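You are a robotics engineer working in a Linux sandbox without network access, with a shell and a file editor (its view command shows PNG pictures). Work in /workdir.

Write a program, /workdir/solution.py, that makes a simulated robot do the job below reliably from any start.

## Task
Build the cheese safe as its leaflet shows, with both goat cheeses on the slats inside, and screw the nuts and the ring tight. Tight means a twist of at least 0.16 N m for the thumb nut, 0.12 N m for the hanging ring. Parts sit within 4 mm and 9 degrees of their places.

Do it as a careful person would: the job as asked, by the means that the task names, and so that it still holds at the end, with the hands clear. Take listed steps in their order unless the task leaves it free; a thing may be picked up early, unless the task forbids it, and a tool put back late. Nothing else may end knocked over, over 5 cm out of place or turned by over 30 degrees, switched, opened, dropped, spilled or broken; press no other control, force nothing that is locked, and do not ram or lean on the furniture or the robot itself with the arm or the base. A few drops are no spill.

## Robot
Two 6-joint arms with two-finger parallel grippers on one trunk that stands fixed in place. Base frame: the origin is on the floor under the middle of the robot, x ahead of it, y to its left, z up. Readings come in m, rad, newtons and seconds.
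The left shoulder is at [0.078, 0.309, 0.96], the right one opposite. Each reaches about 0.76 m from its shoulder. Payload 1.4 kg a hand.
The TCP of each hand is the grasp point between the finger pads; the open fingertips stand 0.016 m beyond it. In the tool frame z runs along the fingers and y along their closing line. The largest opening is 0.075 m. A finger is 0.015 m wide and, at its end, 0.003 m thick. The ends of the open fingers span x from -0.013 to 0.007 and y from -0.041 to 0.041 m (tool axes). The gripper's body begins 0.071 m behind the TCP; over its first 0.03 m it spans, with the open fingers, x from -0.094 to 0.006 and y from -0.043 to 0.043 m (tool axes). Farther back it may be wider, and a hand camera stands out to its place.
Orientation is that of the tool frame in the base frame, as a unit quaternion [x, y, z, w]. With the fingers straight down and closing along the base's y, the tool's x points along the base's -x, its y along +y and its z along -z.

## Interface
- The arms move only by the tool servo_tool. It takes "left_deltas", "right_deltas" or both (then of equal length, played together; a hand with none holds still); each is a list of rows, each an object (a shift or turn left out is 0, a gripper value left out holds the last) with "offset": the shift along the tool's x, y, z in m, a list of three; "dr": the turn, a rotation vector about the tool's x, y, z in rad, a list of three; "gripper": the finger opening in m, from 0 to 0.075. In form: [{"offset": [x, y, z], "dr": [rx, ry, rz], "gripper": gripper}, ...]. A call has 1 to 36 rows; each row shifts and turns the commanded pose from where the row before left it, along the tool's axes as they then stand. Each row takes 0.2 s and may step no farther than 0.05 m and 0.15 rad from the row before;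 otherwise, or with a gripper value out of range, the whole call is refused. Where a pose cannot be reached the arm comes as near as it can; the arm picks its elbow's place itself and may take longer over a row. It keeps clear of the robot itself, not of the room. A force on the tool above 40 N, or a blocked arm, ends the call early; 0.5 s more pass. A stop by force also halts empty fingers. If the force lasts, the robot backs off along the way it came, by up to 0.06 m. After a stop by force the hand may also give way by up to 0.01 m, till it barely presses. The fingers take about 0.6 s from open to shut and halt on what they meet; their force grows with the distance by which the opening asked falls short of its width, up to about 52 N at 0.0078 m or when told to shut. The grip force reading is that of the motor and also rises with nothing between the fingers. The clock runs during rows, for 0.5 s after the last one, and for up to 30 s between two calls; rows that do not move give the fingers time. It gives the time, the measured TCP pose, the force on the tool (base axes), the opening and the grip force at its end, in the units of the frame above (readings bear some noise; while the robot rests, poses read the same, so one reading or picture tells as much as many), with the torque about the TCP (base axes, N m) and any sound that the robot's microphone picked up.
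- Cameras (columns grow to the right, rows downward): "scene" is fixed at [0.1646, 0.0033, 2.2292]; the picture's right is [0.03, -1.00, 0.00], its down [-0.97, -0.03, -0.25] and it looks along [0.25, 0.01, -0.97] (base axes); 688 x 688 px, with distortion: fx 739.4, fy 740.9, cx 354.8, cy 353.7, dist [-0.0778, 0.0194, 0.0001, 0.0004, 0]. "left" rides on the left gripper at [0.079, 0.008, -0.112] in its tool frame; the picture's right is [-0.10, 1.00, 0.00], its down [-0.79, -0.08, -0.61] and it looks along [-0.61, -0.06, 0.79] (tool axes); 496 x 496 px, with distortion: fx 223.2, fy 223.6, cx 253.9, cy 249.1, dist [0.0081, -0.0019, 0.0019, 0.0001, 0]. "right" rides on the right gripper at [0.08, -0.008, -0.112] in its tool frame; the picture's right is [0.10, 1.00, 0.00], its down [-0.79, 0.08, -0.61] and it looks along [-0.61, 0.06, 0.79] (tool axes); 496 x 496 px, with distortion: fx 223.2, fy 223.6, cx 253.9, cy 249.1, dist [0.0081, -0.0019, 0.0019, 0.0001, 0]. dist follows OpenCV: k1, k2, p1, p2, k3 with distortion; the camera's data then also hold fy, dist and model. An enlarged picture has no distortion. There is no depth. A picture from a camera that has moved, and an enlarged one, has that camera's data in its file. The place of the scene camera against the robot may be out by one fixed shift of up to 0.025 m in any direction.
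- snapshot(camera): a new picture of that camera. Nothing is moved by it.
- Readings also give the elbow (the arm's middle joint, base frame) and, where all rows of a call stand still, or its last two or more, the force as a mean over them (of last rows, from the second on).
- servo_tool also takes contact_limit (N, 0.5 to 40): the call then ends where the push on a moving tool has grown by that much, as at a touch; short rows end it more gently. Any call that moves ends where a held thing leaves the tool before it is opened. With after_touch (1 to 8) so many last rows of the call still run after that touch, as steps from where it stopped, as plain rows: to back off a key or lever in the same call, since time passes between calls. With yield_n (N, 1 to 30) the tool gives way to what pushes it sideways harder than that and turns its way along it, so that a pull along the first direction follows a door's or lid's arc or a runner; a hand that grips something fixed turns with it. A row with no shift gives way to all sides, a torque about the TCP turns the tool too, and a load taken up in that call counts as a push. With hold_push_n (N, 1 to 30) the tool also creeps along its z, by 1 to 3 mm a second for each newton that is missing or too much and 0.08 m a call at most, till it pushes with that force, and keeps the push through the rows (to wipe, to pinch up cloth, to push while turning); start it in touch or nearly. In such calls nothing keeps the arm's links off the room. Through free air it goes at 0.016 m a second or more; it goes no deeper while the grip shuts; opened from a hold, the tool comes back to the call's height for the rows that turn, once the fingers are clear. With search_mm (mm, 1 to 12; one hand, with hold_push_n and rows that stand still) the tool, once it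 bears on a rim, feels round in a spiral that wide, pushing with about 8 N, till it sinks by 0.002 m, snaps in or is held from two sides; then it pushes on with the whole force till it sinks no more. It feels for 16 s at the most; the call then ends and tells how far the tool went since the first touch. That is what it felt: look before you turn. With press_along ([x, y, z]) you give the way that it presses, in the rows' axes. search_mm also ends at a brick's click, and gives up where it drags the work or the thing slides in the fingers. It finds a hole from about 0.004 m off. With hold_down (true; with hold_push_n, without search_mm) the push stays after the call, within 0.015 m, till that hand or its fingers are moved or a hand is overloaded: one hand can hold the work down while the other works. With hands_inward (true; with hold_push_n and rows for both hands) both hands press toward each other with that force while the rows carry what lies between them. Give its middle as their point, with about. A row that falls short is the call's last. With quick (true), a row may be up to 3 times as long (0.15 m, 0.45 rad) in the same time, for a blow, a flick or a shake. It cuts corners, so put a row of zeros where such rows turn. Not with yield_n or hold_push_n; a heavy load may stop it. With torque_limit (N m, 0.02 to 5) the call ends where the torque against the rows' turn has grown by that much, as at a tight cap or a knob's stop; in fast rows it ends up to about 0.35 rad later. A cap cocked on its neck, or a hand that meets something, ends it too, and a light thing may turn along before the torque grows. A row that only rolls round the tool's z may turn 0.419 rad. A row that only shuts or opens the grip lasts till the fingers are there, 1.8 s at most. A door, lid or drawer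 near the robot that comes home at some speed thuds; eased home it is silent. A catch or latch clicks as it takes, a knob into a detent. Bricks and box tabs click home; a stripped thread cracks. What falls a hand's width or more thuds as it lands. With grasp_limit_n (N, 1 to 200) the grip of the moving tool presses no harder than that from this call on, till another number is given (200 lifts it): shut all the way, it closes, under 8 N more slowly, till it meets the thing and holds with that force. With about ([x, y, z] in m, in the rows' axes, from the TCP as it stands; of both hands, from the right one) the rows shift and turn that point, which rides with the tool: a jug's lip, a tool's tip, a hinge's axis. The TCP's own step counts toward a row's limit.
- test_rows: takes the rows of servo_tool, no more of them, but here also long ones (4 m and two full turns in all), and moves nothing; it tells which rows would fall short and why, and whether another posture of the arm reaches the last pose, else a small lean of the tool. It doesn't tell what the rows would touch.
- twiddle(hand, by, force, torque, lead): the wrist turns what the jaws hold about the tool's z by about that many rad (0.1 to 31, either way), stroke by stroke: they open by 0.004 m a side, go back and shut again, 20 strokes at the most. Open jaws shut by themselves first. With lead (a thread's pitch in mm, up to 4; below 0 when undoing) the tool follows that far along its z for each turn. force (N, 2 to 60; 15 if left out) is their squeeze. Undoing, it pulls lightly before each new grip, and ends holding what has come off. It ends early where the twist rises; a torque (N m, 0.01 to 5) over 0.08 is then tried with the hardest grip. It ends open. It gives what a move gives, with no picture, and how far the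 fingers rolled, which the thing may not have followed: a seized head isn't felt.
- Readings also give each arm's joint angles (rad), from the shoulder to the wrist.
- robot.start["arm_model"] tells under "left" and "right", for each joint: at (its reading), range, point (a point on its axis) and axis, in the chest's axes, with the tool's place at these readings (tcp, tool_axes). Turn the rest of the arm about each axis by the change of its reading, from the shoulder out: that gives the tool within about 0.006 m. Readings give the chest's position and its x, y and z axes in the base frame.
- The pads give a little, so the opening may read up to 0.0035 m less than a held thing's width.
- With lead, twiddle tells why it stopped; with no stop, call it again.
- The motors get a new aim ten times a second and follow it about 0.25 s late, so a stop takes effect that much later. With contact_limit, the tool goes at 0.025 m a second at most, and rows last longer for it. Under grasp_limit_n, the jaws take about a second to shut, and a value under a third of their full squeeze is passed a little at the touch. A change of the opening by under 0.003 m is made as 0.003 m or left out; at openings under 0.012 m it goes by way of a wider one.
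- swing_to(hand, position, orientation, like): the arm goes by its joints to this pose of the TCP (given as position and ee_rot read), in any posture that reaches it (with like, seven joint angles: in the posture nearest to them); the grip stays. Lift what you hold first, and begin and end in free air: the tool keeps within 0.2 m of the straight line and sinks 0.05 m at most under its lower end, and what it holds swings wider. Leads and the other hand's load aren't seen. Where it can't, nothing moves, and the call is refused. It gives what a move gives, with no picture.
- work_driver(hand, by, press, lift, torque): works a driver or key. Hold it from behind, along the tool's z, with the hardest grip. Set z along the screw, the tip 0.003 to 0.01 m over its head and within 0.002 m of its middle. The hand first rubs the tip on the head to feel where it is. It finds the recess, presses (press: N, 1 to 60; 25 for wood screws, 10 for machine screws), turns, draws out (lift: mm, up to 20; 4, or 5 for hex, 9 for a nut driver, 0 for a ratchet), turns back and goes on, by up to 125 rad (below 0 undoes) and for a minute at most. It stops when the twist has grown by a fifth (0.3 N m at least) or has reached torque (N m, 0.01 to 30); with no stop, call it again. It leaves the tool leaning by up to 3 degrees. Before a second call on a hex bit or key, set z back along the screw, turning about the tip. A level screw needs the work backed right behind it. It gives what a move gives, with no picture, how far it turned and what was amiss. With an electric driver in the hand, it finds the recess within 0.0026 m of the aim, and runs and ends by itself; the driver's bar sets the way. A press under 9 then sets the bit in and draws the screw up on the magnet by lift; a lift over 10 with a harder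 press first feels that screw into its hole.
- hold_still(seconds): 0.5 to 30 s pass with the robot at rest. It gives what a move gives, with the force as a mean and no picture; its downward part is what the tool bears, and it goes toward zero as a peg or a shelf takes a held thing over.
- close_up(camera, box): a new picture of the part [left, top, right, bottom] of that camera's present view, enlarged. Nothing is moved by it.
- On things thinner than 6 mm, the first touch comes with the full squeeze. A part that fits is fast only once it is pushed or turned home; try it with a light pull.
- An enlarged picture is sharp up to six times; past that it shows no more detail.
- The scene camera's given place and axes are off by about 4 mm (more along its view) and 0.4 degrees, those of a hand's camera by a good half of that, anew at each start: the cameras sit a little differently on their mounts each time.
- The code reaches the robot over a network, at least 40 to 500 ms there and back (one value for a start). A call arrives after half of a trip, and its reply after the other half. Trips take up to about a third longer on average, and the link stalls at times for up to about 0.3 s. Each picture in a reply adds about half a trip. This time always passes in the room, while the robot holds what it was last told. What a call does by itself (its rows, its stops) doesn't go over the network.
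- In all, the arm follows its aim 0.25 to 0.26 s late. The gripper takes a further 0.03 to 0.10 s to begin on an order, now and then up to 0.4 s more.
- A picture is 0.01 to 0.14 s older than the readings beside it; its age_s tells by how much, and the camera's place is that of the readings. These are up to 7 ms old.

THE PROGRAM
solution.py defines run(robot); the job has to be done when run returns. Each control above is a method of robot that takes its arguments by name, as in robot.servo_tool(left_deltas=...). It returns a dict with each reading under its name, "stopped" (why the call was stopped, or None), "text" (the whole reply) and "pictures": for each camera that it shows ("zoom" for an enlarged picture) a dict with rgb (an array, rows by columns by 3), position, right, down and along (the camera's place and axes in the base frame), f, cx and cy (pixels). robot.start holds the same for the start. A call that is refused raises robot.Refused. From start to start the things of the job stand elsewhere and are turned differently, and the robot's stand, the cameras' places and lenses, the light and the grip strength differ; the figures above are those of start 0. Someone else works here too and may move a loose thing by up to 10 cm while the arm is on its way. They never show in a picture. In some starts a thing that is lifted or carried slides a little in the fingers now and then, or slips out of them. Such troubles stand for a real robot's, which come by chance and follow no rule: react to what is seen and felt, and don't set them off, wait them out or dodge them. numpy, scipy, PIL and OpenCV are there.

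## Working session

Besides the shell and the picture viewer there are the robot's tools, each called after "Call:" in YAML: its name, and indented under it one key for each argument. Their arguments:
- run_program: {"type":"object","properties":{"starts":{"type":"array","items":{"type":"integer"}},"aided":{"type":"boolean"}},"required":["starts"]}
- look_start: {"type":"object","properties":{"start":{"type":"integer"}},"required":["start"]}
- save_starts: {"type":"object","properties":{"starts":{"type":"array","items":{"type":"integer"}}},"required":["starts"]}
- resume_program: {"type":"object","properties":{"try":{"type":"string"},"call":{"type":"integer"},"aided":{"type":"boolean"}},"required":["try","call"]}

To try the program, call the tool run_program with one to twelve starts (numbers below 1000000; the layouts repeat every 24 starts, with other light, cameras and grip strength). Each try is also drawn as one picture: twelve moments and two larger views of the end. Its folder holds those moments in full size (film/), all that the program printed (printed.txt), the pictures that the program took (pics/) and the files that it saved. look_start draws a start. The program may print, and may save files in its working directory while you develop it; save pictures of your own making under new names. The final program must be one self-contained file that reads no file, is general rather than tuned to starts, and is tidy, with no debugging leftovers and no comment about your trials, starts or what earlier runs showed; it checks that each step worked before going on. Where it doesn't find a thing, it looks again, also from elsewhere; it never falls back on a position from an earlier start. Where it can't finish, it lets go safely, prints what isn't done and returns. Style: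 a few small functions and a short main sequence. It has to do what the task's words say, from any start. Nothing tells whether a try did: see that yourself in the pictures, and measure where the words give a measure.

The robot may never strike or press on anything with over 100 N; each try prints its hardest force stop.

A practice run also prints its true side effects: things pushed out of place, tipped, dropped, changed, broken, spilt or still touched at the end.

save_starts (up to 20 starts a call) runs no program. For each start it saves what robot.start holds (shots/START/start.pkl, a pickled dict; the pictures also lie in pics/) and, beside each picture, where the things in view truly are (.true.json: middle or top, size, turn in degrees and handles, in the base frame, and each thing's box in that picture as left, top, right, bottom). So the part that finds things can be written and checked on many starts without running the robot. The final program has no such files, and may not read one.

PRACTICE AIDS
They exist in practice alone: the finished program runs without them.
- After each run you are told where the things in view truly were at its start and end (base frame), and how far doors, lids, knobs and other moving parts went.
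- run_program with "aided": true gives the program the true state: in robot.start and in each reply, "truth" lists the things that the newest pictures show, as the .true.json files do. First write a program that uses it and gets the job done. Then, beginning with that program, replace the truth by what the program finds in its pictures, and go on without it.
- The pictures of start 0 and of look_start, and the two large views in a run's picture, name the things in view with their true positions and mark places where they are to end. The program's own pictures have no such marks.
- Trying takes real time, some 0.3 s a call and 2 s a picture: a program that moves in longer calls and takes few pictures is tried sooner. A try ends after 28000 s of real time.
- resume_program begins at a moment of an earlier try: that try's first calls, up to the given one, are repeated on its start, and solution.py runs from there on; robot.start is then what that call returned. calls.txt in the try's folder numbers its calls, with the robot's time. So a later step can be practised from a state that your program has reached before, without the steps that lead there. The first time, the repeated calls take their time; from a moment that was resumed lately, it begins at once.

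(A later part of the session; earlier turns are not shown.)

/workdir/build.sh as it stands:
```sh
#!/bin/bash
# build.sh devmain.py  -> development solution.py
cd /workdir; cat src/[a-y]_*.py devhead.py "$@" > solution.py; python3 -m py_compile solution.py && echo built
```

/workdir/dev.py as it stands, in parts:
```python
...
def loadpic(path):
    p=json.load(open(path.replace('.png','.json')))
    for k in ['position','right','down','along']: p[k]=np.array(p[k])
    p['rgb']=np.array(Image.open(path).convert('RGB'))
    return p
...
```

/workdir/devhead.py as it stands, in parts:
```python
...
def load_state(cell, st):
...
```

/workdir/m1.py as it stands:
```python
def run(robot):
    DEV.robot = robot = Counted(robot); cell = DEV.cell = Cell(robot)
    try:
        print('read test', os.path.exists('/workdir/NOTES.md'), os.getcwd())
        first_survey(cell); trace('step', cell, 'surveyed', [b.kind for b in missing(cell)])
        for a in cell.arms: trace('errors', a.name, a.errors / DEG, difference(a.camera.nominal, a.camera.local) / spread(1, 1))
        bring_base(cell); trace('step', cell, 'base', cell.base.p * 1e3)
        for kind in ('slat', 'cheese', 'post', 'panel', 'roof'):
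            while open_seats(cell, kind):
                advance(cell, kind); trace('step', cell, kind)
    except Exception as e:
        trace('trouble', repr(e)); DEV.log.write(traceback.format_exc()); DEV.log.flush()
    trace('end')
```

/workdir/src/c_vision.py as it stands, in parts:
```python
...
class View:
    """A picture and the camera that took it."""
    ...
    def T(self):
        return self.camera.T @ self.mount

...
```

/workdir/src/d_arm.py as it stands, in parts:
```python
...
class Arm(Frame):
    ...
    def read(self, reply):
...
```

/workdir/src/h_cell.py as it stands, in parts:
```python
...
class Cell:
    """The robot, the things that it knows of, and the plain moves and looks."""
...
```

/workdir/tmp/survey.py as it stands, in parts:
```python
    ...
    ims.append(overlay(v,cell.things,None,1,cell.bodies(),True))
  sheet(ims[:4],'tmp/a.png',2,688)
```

```bash
cd /workdir
grep -v "find\|confirm" runs/011_start2/log.txt | cut -c1-170 | head -150
```

```text
1 t5 r3 sent l20 F[1 1 0] g75.0 
2 t9 r4 sent r15 F[ 2  3 -3] g75.0 
23 t36 r45 sent l26 F[ 6 -2  3] g75.0 
24 t36 r48 look l roof 1.81 base 1.54 rack 1.45 post 1.57 post 1.38 post 1.77 post 1.69 slat 1.79
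25 t40 r49 sent l12 F[ 3 -2  0] g75.0 
26 t40 r51 look l roof 1.66 base 1.58 rack 0.00 post 0.00 cheese 0.00 cheese 0.00 slat 1.55 slat 1.48
26 t40 r51 look l roof 1.66 base 1.58 rack 0.00 post 0.00 cheese 0.00 cheese 0.00 slat 1.55 slat 1.48 W
27 t45 r52 sent l10 F[-3  6  0] g75.0 
28 t45 r54 look l base 1.57 rack 1.61 post 1.49 post 1.64 post 1.80 post 1.70 nut 0.00 nut 1.75
29 t55 r56 sent l36 F[0 2 2] g75.0 
30 t60 r59 sent r23 F[ 0 -1  1] g75.0 
31 t60 r60 look r base 1.60 rack 1.57 post 1.67 post 1.65 post 1.59 post 1.24 nut 1.63 nut 1.70
32 t64 r61 sent r6 F[ 4 -2  1] g75.0 
33 t64 r62 look r base 1.55 rack 1.59 post 1.84 post 1.83 nut 1.76 ring 1.45
34 t68 r63 sent r12 F[-8 -4 -3] g75.0 
35 t68 r66 look r roof 1.67 base 1.55 rack 1.46 post 1.46 post 1.65 cheese 1.83 cheese 1.54 slat 1.68
36 t76 r69 sent r31 F[ 0 -2  0] g75.0 
36 t76 r69 step surveyed []
36 t76 r69 errors left [ 1.1  0.6 -2.   2.4  1.5  1.4 -0.2  0.1  0.2  0.2 -0.2  0.8  0.   0.2 -0.2  0.   0.  -0.   0.   0.   0.  -0.   0.   0. ] [-1.8  1.6  2.3  0.1  0.1
36 t76 r69 errors right [ 1.5 -0.9 -0.7 -0.7  1.7 -4.6  0.6  0.3  0.2  0.   0.9 -0.   0.   0.1 -0.1 -0.  -0.1  0.   0.   0.  -0.  -0.   0.   0. ] [-1.5  1.3 -3.6 -0.1  0.
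36 t76 r69 leg cheese left 2 7.7 pitch 0 0
37 t82 r71 sent l25 F[ 1 -1  0] g71.0 
38 t82 r72 look l cheese 1.69
38 t82 r72 line up [ 3.3 -0.8  5.7 -0.4  0.2 -1.1]
39 t84 r73 sent l1 F[-3  1  1] g71.0 
40 t84 r74 look l cheese 1.68
40 t84 r74 line up [ 0.7 -0.6 -0.3  0.4  0.  -0.5]
41 t86 r75 sent l2 F[ 4 -2 -1] g71.0 
42 t86 r75 look l cheese 1.49
42 t86 r75 line up [-0.1 -0.2 -1.  -0.2  0.2  0.2]
43 t90 r77 sent l2 F[0 0 0] g54.6 
44 t91 r79 sent l3 F[ 1  0 -3] g54.6 
45 t96 r82 sent l16 F[ 4  2 -1] g54.6 
47 t96 r85 look l+s cheese 1.48
48 t98 r86 sent l4 F[ 0 -1  1] g54.6 
49 t100 r87 sent l1 F[-2 -2  0] g66.6 
50 t101 r88 sent l2 F[-3 -2  0] g66.6 
51 t101 r89 look l cheese 1.57
51 t101 r89 leg post right 2 6.2 pitch 15 15
52 t108 r92 sent r28 F[0 0 1] g41.0 
53 t108 r94 look r post 1.80
53 t108 r94 line up [-3.4  2.7  0.8 -1.   0.1 -0.6]
54 t110 r94 sent r1 F[-5 -2  0] g41.0 
55 t110 r95 look r post 1.80
55 t110 r95 line up [ 0.8  1.5 -0.8  0.   0.1  0.1]
56 t112 r96 sent r2 F[1 0 1] g41.0 
57 t112 r97 look r post 1.78
57 t112 r97 line up [0.6 0.4 2.2 0.  0.1 0.1]
58 t114 r98 sent r1 F[3 0 1] g41.0 
59 t114 r99 look r post 1.79
59 t114 r99 line up [-0.7 -0.2 -1.  -0.  -0.1  0. ]
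60 t116 r100 sent r2 F[ 0 -1  2] g25.2 
61 t118 r102 sent r3 F[-3 -2 -1] g25.2 
62 t124 r108 sent r24 F[ 1 -1  1] g25.2 
64 t124 r112 look r+s post 1.79
65 t127 r114 sent r4 F[ 1 -1 10] g25.2 
66 t128 r115 sent r1 F[-1  0  0] g37.2 
67 t129 r116 sent r2 F[-1  1 -2] g37.2 
68 t129 r117 look r post 1.82
68 t129 r117 leg nut right 2 8.7 pitch 0 0
69 t134 r119 sent l14 F[0 3 3] g66.6 
70 t141 r123 sent r28 F[-2 -2  0] g40.2 
71 t141 r124 look r nut 1.58
71 t141 r124 line up [-2.9 -0.2  1.2  0.2 -0.4 -1.7]
72 t143 r125 sent r3 F[-2 -1  1] g40.2 
73 t143 r127 look r nut 1.32
73 t143 r127 line up [-0.1  1.9 -0.8 -0.2 -0.1 -0.5]
74 t144 r128 sent r1 F[2 2 0] g40.2 
75 t144 r129 look r nut 1.34
75 t144 r129 line up [-0.4 -0.8 -2.6  0.4 -0.   0.1]
76 t146 r129 sent r1 F[ 0  0 -2] g40.2 
77 t148 r130 sent r2 F[0 0 1] g22.4 
78 t149 r132 sent r3 F[ 5  5 -2] g22.4 
79 t152 r135 sent r10 F[2 1 0] g22.4 
81 t152 r138 look r+s nut 1.78
82 t155 r141 sent r4 F[-6 -2  1] g22.4 
83 t156 r142 sent r1 F[0 0 1] g34.4 
84 t158 r142 sent r2 F[ 1 -1 -1] g34.4 
85 t158 r143 look r nut 1.63
86 t164 r147 sent l27 F[-1  0  1] g23.6 
87 t164 r149 look l base 1.50
87 t164 r149 line up [-0.9  0.5  3.5 -0.2  0.5  0.2]
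88 t166 r149 sent l1 F[-5  2 -1] g23.6 
89 t166 r151 look l base 1.54
89 t166 r151 line up [0.7 0.1 0.  0.1 0.  0. ]
90 t169 r152 sent l3 F[ 2 -1  1] g23.6 
91 t169 r153 look l base 1.52
91 t169 r153 line up [-0.1  0.4 -0.4  0.  -0.2  0. ]
92 t173 r155 sent r12 F[6 2 1] g25.4 
93 t173 r156 look r base 1.54
93 t173 r156 line up [-0.1  3.1  1.6 -0.3 -0.2  0.1]
94 t175 r157 sent r1 F[-4 -1  0] g25.4 
95 t175 r158 look r base 1.54
95 t175 r158 line up [-0.8  0.5 -0.5 -0.  -0.3 -0.1]
96 t177 r158 sent r2 F[4 2 0] g25.4 
97 t177 r159 look r base 1.49
97 t177 r159 line up [ 2.6 -1.3 -0.  -0.   0.3  0. ]
98 t178 r160 sent r1 F[-4 -1  1] g25.4 
99 t178 r161 look r base 1.53
99 t178 r161 line up [-0.7 -0.9 -1.1  0.1 -0.1  0.1]
100 t181 r162 sent l2 F[ 1 -1 -1] g5.4 r2 F[-2 -1  1] g5.4 
101 t184 r166 sent l12 F[ 4 -1  0] g5.4 r12 F[5 2 0] g5.4 
102 t186 r167 sent l1 F[ 2 -1  0] g22.4 r1 F[-1 -1 -1] g22.4 
105 t186 r172 look l+r+s base 1.58
106 t190 r173 sent l3 F[ 0  0 -3] g22.4 
107 t191 r173 sent r3 F[ 1  0 -2] g22.4 
107 t191 r173 step base [482.8   6.3 740.1]
107 t191 r174 leg slat left 1 4.8 pitch 15 15
108 t197 r177 sent r24 F[ 1  0 -4] g22.4 
109 t200 r179 sent l11 F[0 0 1] g27.4 
110 t200 r180 look l slat 1.53
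110 t200 r180 line up [-0.5 -0.8  1.6  0.3  0.   0.8]
111 t202 r181 sent l3 F[-5 -1  1] g27.4 
112 t202 r182 look l slat 1.56
112 t202 r182 line up [-1.1  1.6  1.8 -0.1  0.1  0.3]
113 t204 r183 sent l1 F[-4 -1  2] g27.4 
114 t204 r183 look l slat 1.57
114 t204 r183 line up [-0.3 -0.3  0.4 -0.1  0.1  0.3]
115 t206 r184 sent l2 F[-2  0  1] g10.7 
116 t208 r186 sent l3 F[ 0  0 -3] g10.7 
117 t214 r193 sent l20 F[-5  2 -1] g10.7 
119 t214 r196 look l+s slat 1.81 base 1.63
119 t214 r196 line up [-0.8  0.2  3.5  0.5 -0.2  0.6]
120 t216 r197 sent l1 F[-1  0 -1] g10.7 
122 t216 r200 look l+s slat 1.52 base 1.62
122 t216 r200 line up [ 1.8  0.3  0.4 -0.1 -0.4  0.2]
123 t218 r201 sent l1 F[1 0 2] g10.7 
125 t218 r204 look l+s slat 1.43 base 1.65
125 t218 r204 line up [ 0.6  0.7 -4.  -0.1 -0.2  0.2]
126 t221 r205 sent l1 F[-4  3  1] g10.7 
128 t221 r207 look l+s slat 1.46 base 1.63
128 t221 r207 line up [ 0.1  0.2  0.6  0.  -0.1 -0.3]
129 t223 r208 sent l1 F[ 1 -1  3] g10.7 
131 t223 r212 look l+s slat 1.82 base 1.64
131 t223 r212 lowered slat 0 [ 0.1 -0.3 -1.4  0.2 -0.   0.2] [ 1.  -1.   2.7]
132 t225 r212 sent l1 F[0 0 1] g22.7 
133 t226 r214 sent l2 F[-1  0 -2] g22.7 
134 t226 r215 look l slat 1.82 base 1.58
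134 t226 r215 seated slat [ 1.3 -0.5 -0.3  0.2  0.1  0.2]
134 t226 r215 step slat
134 t226 r215 leg slat left 1 4.9 pitch 15 15
135 t231 r217 sent l15 F[-5  0  1] g26.6 
136 t231 r218 look l slat 1.63
136 t231 r218 line up [-1.   1.3  1.2 -0.3 -0.1 -0.5]
137 t234 r219 sent l3 F[-4  0  2] g26.6 
138 t234 r220 look l slat 1.53
138 t234 r220 line up [-0.2 -0.7  1.  -0.1 -0.1  0.2]
139 t236 r221 sent l2 F[0 1 1] g10.8 
140 t237 r222 sent l3 F[-2 -1  0] g10.8 
141 t242 r228 sent l20 F[-5  3  1] g10.8 
```

View /workdir/runs/011_start2/film.png

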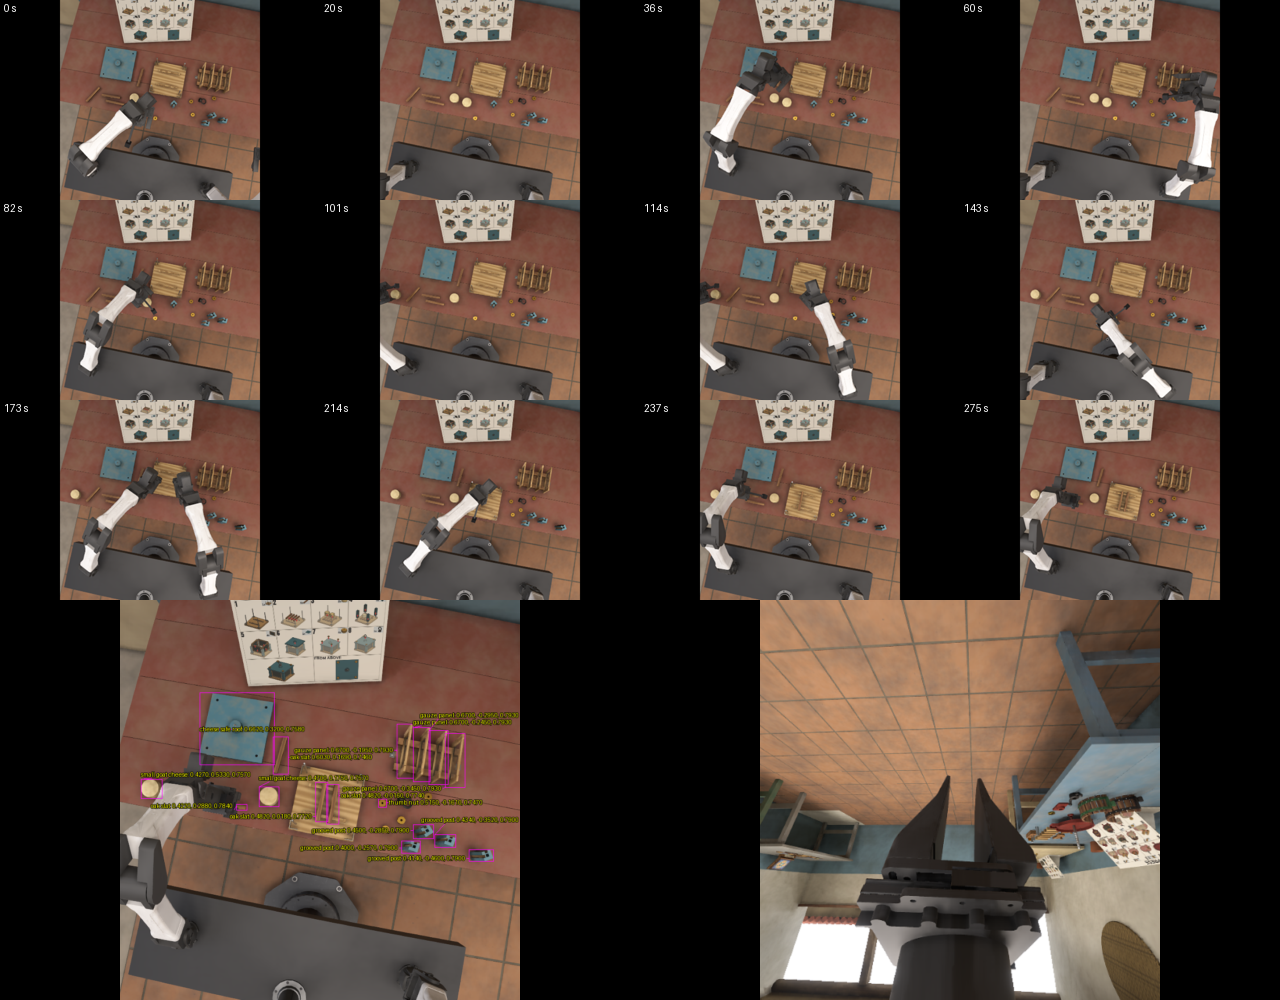

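```bash
cd /workdir; cat > rv.py <<'E'
# offline access to a run: exec(open('/workdir/rv.py').read()); cell,views,subjects=reopen(run,n)
exec(open('/workdir/dev.py').read()); _t=trace; exec(open('/workdir/devhead.py').read()); trace=_t
def new_cell(run): return Cell(SimpleNamespace(start=pickle.load(open(f'/workdir/shots/{int(run.split("start")[1])%24}/start.pkl','rb'))))
def reopen(run,n):
    run=glob.glob(f'/workdir/runs/{run}')[0]; cell=new_cell(run)
    if os.path.exists(f'{run}/dbg/pre{n}.pkl'):
        st,names,subs=pickle.load(open(f'{run}/dbg/pre{n}.pkl','rb')); load_state(cell,st)
        cams={c.name:c for c in [cell.scene]+[a.camera for a in cell.arms]}
        views=[View(loadpic(f'{run}/pics/{n-len(names)+1+k:03d}_zoom.png'),cams[c]) for k,c in enumerate(names)]
        return cell,views,[cell.belief.frames[k] for k in subs]
    load_state(cell,pickle.load(open(f'{run}/dbg/step{n}.pkl','rb'))); return cell,None,None
E
cat > dbg.sh <<'E'
#!/bin/bash
# dbg.sh run cols n1 n2 ... -> tmp/a.png from overlay jpgs
cd /workdir; python3 - "$@" <<'P'
import sys,cv2,numpy as np,glob
run,cols=sys.argv[1],int(sys.argv[2]); T=[]
for n in sys.argv[3:]:
    r=run
    if ':' in n: r,n=n.split(':')
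    im=cv2.imread(f'runs/{r}/dbg/{int(n.rstrip("w")):04d}{"w"*n.endswith("w")}.jpg')
    for k in range(im.shape[1]//496):
        t=im[:,k*496:k*496+496].copy(); cv2.putText(t,n,(5,22),0,.7,(0,255,255),2); T.append(t)
T+=[T[0]*0]*(-len(T)%cols)
cv2.imwrite('tmp/a.png',np.vstack([np.hstack(T[i:i+cols]) for i in range(0,len(T),cols)]))
P
E
chmod +x dbg.sh; tail -32 runs/011_start2/log.txt | grep -v "^ \|sent" | cut -c1-150; grep -v "^ " runs/011_start4/log.txt | tail -9| cut -c1-150; ./dbg.sh 011_start4 3 85 88 88w 011_start2:131 011_start2:114
```

```text
167 t263 r261 seated slat [ 0.   0.1  0.1  0.  -0.1 -0.7]
167 t263 r261 step slat
167 t263 r261 leg slat left 1 5 pitch 23 22
169 t267 r264 look l slat 1.56
169 t267 r264 line up [-0.4  2.   0.1 -0.2 -0.3  0.8]
171 t269 r265 look l slat 1.33
171 t269 r265 line up [ 1.8 -2.1  3.5  0.3  0.2 -0.5]
173 t271 r267 look l slat 1.28
173 t271 r267 line up [-0.3  1.1 -1.2 -0.1  0.2  0. ]
175 t275 r269 trouble Failed('no free way for the left arm')
Traceback (most recent call last):
<run_path>.Failed: no free way for the left arm
175 t275 r269 end 
86 t143 r155 look r nut 1.62
86 t143 r155 line up [-1.3  0.1 -1.4  0.1 -0.   1.3]
87 t145 r156 sent r2 F[-1 -1  2] g38.6 
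88 t145 r156 look r nut 0.00
88 t145 r157 look r nut 0.00 W
88 t145 r157 trouble Failed('the nut is not where it should be')
Traceback (most recent call last):
<run_path>.Failed: the nut is not where it should be
88 t145 r157 end [ WARN:0@0.009] global loadsave.cpp:275 findDecoder imread_('runs/011_start4/dbg/0085.jpg'): can't open/read file: check file path/integrity
Traceback (most recent call last):
  File "<stdin>", line 7, in <module>
AttributeError: 'NoneType' object has no attribute 'shape'
```

View /workdir/tmp/a.png

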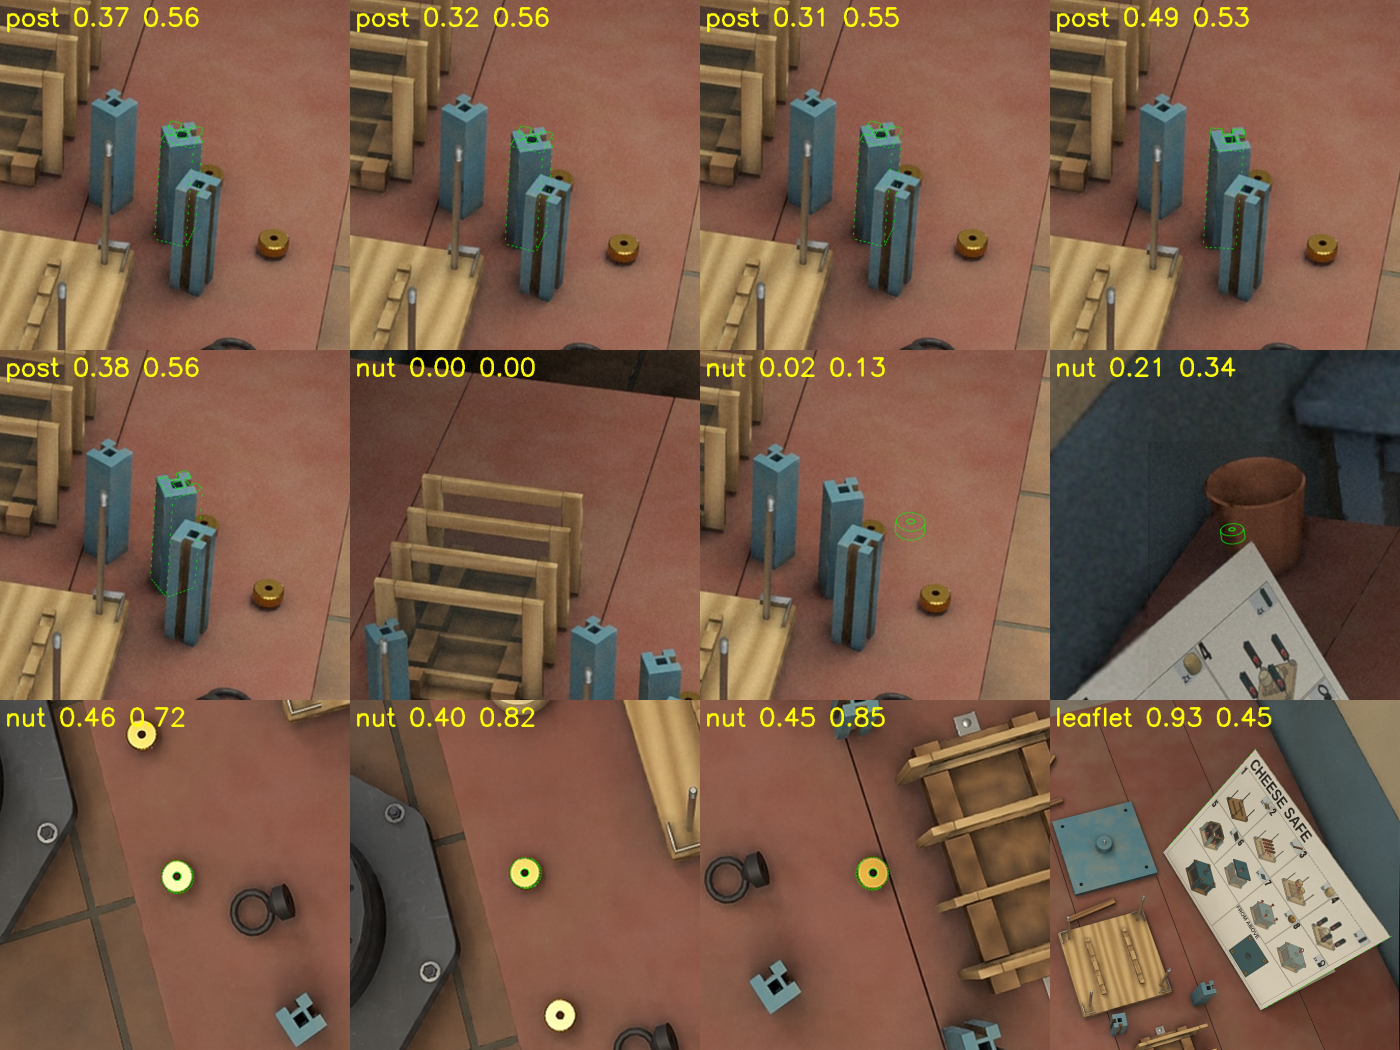

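```bash
cd /workdir; ls; wc -l src/*.py; cat build.sh; cat m1.py; cat devhead.py
```

```text
__pycache__
build.sh
dbg.sh
dev.py
devhead.py
e1.py
e2.py
e3.py
e4.py
e5.py
e6.py
ed.py
explib.py
kin.py
m1.py
mk.sh
mont.py
pics
runs
rv.py
shots
solution.py
src
start0
tmp
tools.py
  197 src/a_geom.py
  261 src/b_shapes.py
  281 src/c_vision.py
  126 src/d_arm.py
  131 src/e_find.py
  114 src/f_ways.py
  134 src/g_grips.py
  127 src/h_cell.py
   40 src/i_survey.py
  154 src/j_carry.py
   71 src/k_base.py
    6 src/z_main.py
 1642 total
#!/bin/bash
# build.sh devmain.py  -> development solution.py
cd /workdir; cat src/[a-y]_*.py devhead.py "$@" > solution.py; python3 -m py_compile solution.py && echo built
def run(robot):
    DEV.robot = robot = Counted(robot); cell = DEV.cell = Cell(robot)
    try:
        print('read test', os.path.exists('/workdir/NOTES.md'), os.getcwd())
        first_survey(cell); trace('step', cell, 'surveyed', [b.kind for b in missing(cell)])
        for a in cell.arms: trace('errors', a.name, a.errors / DEG, difference(a.camera.nominal, a.camera.local) / spread(1, 1))
        bring_base(cell); trace('step', cell, 'base', cell.base.p * 1e3)
        for kind in ('slat', 'cheese', 'post', 'panel', 'roof'):
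            while open_seats(cell, kind):
                advance(cell, kind); trace('step', cell, kind)
    except Exception as e:
        trace('trouble', repr(e)); DEV.log.write(traceback.format_exc()); DEV.log.flush()
    trace('end')
import pickle, time, os, sys, traceback
np.set_printoptions(precision=1, suppress=True, linewidth=170)
class Counted:
    def __init__(s, robot, n=0): s.r, s.n, s.t, s.truth = robot, n, 0, None; s.start, s.Refused = robot.start, robot.Refused
    def __getattr__(s, name):
        def call(**k):
            r = getattr(s.r, name)(**k); s.n += 1; s.t = r.get('time_s', s.t); s.last = r
            if r.get('truth'): s.truth = r['truth']
            return r
        return call
DEV = SimpleNamespace(robot=None, t0=time.time(), log=None, cell=None)
def dev_overlay(view, bodies, allb):
    im = np.ascontiguousarray(view.rgb).copy()
    for b in bodies:
        if not len(b.shape.marks) or not in_view(view, b): continue
        n, pix, nor, s = visible_marks(view, b, allb)
        for u, nn in zip(pix, nor):
            t = np.array([nn[1], -nn[0]]) * 1.5
            cv2.line(im, tuple(int(v * 16) for v in u - t), tuple(int(v * 16) for v in u + t), (0, 255, 0), 1, cv2.LINE_AA, 4)
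    return im
def dump_state(cell):
    fr = cell.belief.frames; num = lambda f: None if f is None else fr.index(f)
    return dict(P=cell.belief.P.copy(), edge=cell.edge, things=[num(b) for b in cell.things], kept=[b.T for b in cell.kept_free],
        frames=[dict(local=f.local, parent=num(f.parent), kind=getattr(f, 'kind', None), held=num(getattr(f, 'held', None)), nominal=getattr(f, 'nominal', None),
                     **{k: getattr(f, k) for k in ('seat', 'white', 'errors', 'read_q', 'reading', 'gap', 'width', 'force', 'tight') if hasattr(f, k)}) for f in fr])
def load_state(cell, st):
    B = cell.belief
    while len(B.frames) < len(st['frames']):
        cell.stock.append(B.add(Body('panel', np.eye(4)), spread(1, 1)))
        for b in cell.stock:
            if b.kind == 'rack': b.shape = EMPTY_RACK
    fr = B.frames; get = lambda k: None if k is None else fr[k]
    B.P = st['P'].copy(); cell.floor.local = flat(st['edge'], 0); cell.things = [fr[k] for k in st['things']]
    cell.kept_free = [Body('room', T, shape=KEPT_FREE) for T in st['kept']]
    for f, d in zip(fr, st['frames']):
        vars(f).update({k: v for k, v in d.items() if k not in ('parent', 'held', 'kind', 'nominal')}); f.parent = get(d['parent'])
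        if isinstance(f, Camera): f.nominal = d['nominal']; f.whole.mount = np.eye(4)
        if isinstance(f, Arm):
            f.held = get(d['held']); f.terms = f.error_terms(f.read_q); f.hand.shape = hand_shape(round(f.gap / MM)); f.nudge(0)
def trace(tag, *a):
    if DEV.robot is None: return
    n = DEV.robot.n
    if DEV.log is None: DEV.log = open('log.txt', 'w'); os.makedirs('dbg', exist_ok=True)
    def fmt(x): return '%.3g' % x if isinstance(x, (float, np.floating)) else str(x)
    if tag == 'sent':
        rows, r = a
        a = [f"{arm.name[0]}{len(o)} F{np.round(arm.force).astype(int)} g{arm.gap*1e3:.1f}" for arm, o in rows.items()] + [r['stopped'] or '']
        extra = [l for l in r['text'].split('\n') if 'sound' in l.lower() or 'hear' in l.lower() or 'micro' in l.lower()]
        a += extra
        pickle.dump(dump_state(DEV.cell), open(f'dbg/state{n}.pkl', 'wb')) if False else None
    if tag == 'before':
        pickle.dump((dump_state(a[0]), [v.camera.name for v in a[1]], [a[0].belief.frames.index(b) for b in a[2]]), open(f'dbg/pre{n}.pkl', 'wb')); return
    if tag == 'look':
        cell, views, subjects, scores, widen = a; allb = cell.bodies()
        ims = [cv2.resize(dev_overlay(v, cell.things, allb), (496, 496), interpolation=cv2.INTER_AREA) for v in views]
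        cv2.imwrite(f'dbg/{n:04d}{"w" if widen else ""}.jpg', np.hstack(ims)[..., ::-1])
        a = ['+'.join(v.camera.name[0] for v in views)] + ['%s %.2f' % (b.kind, s) for b, s in zip(subjects, scores)][:8] + ['W'] * widen
    if tag == 'step':
        pickle.dump(dump_state(a[0]), open(f'dbg/step{n}.pkl', 'wb')); a = a[1:]
    line = '%d t%.0f r%.0f %s %s' % (n, DEV.robot.t, time.time() - DEV.t0, tag, ' '.join(map(fmt, a)))
    DEV.log.write(line + '\n'); DEV.log.flush()
    if tag in ('trouble', 'end'): print(line[:200])
```

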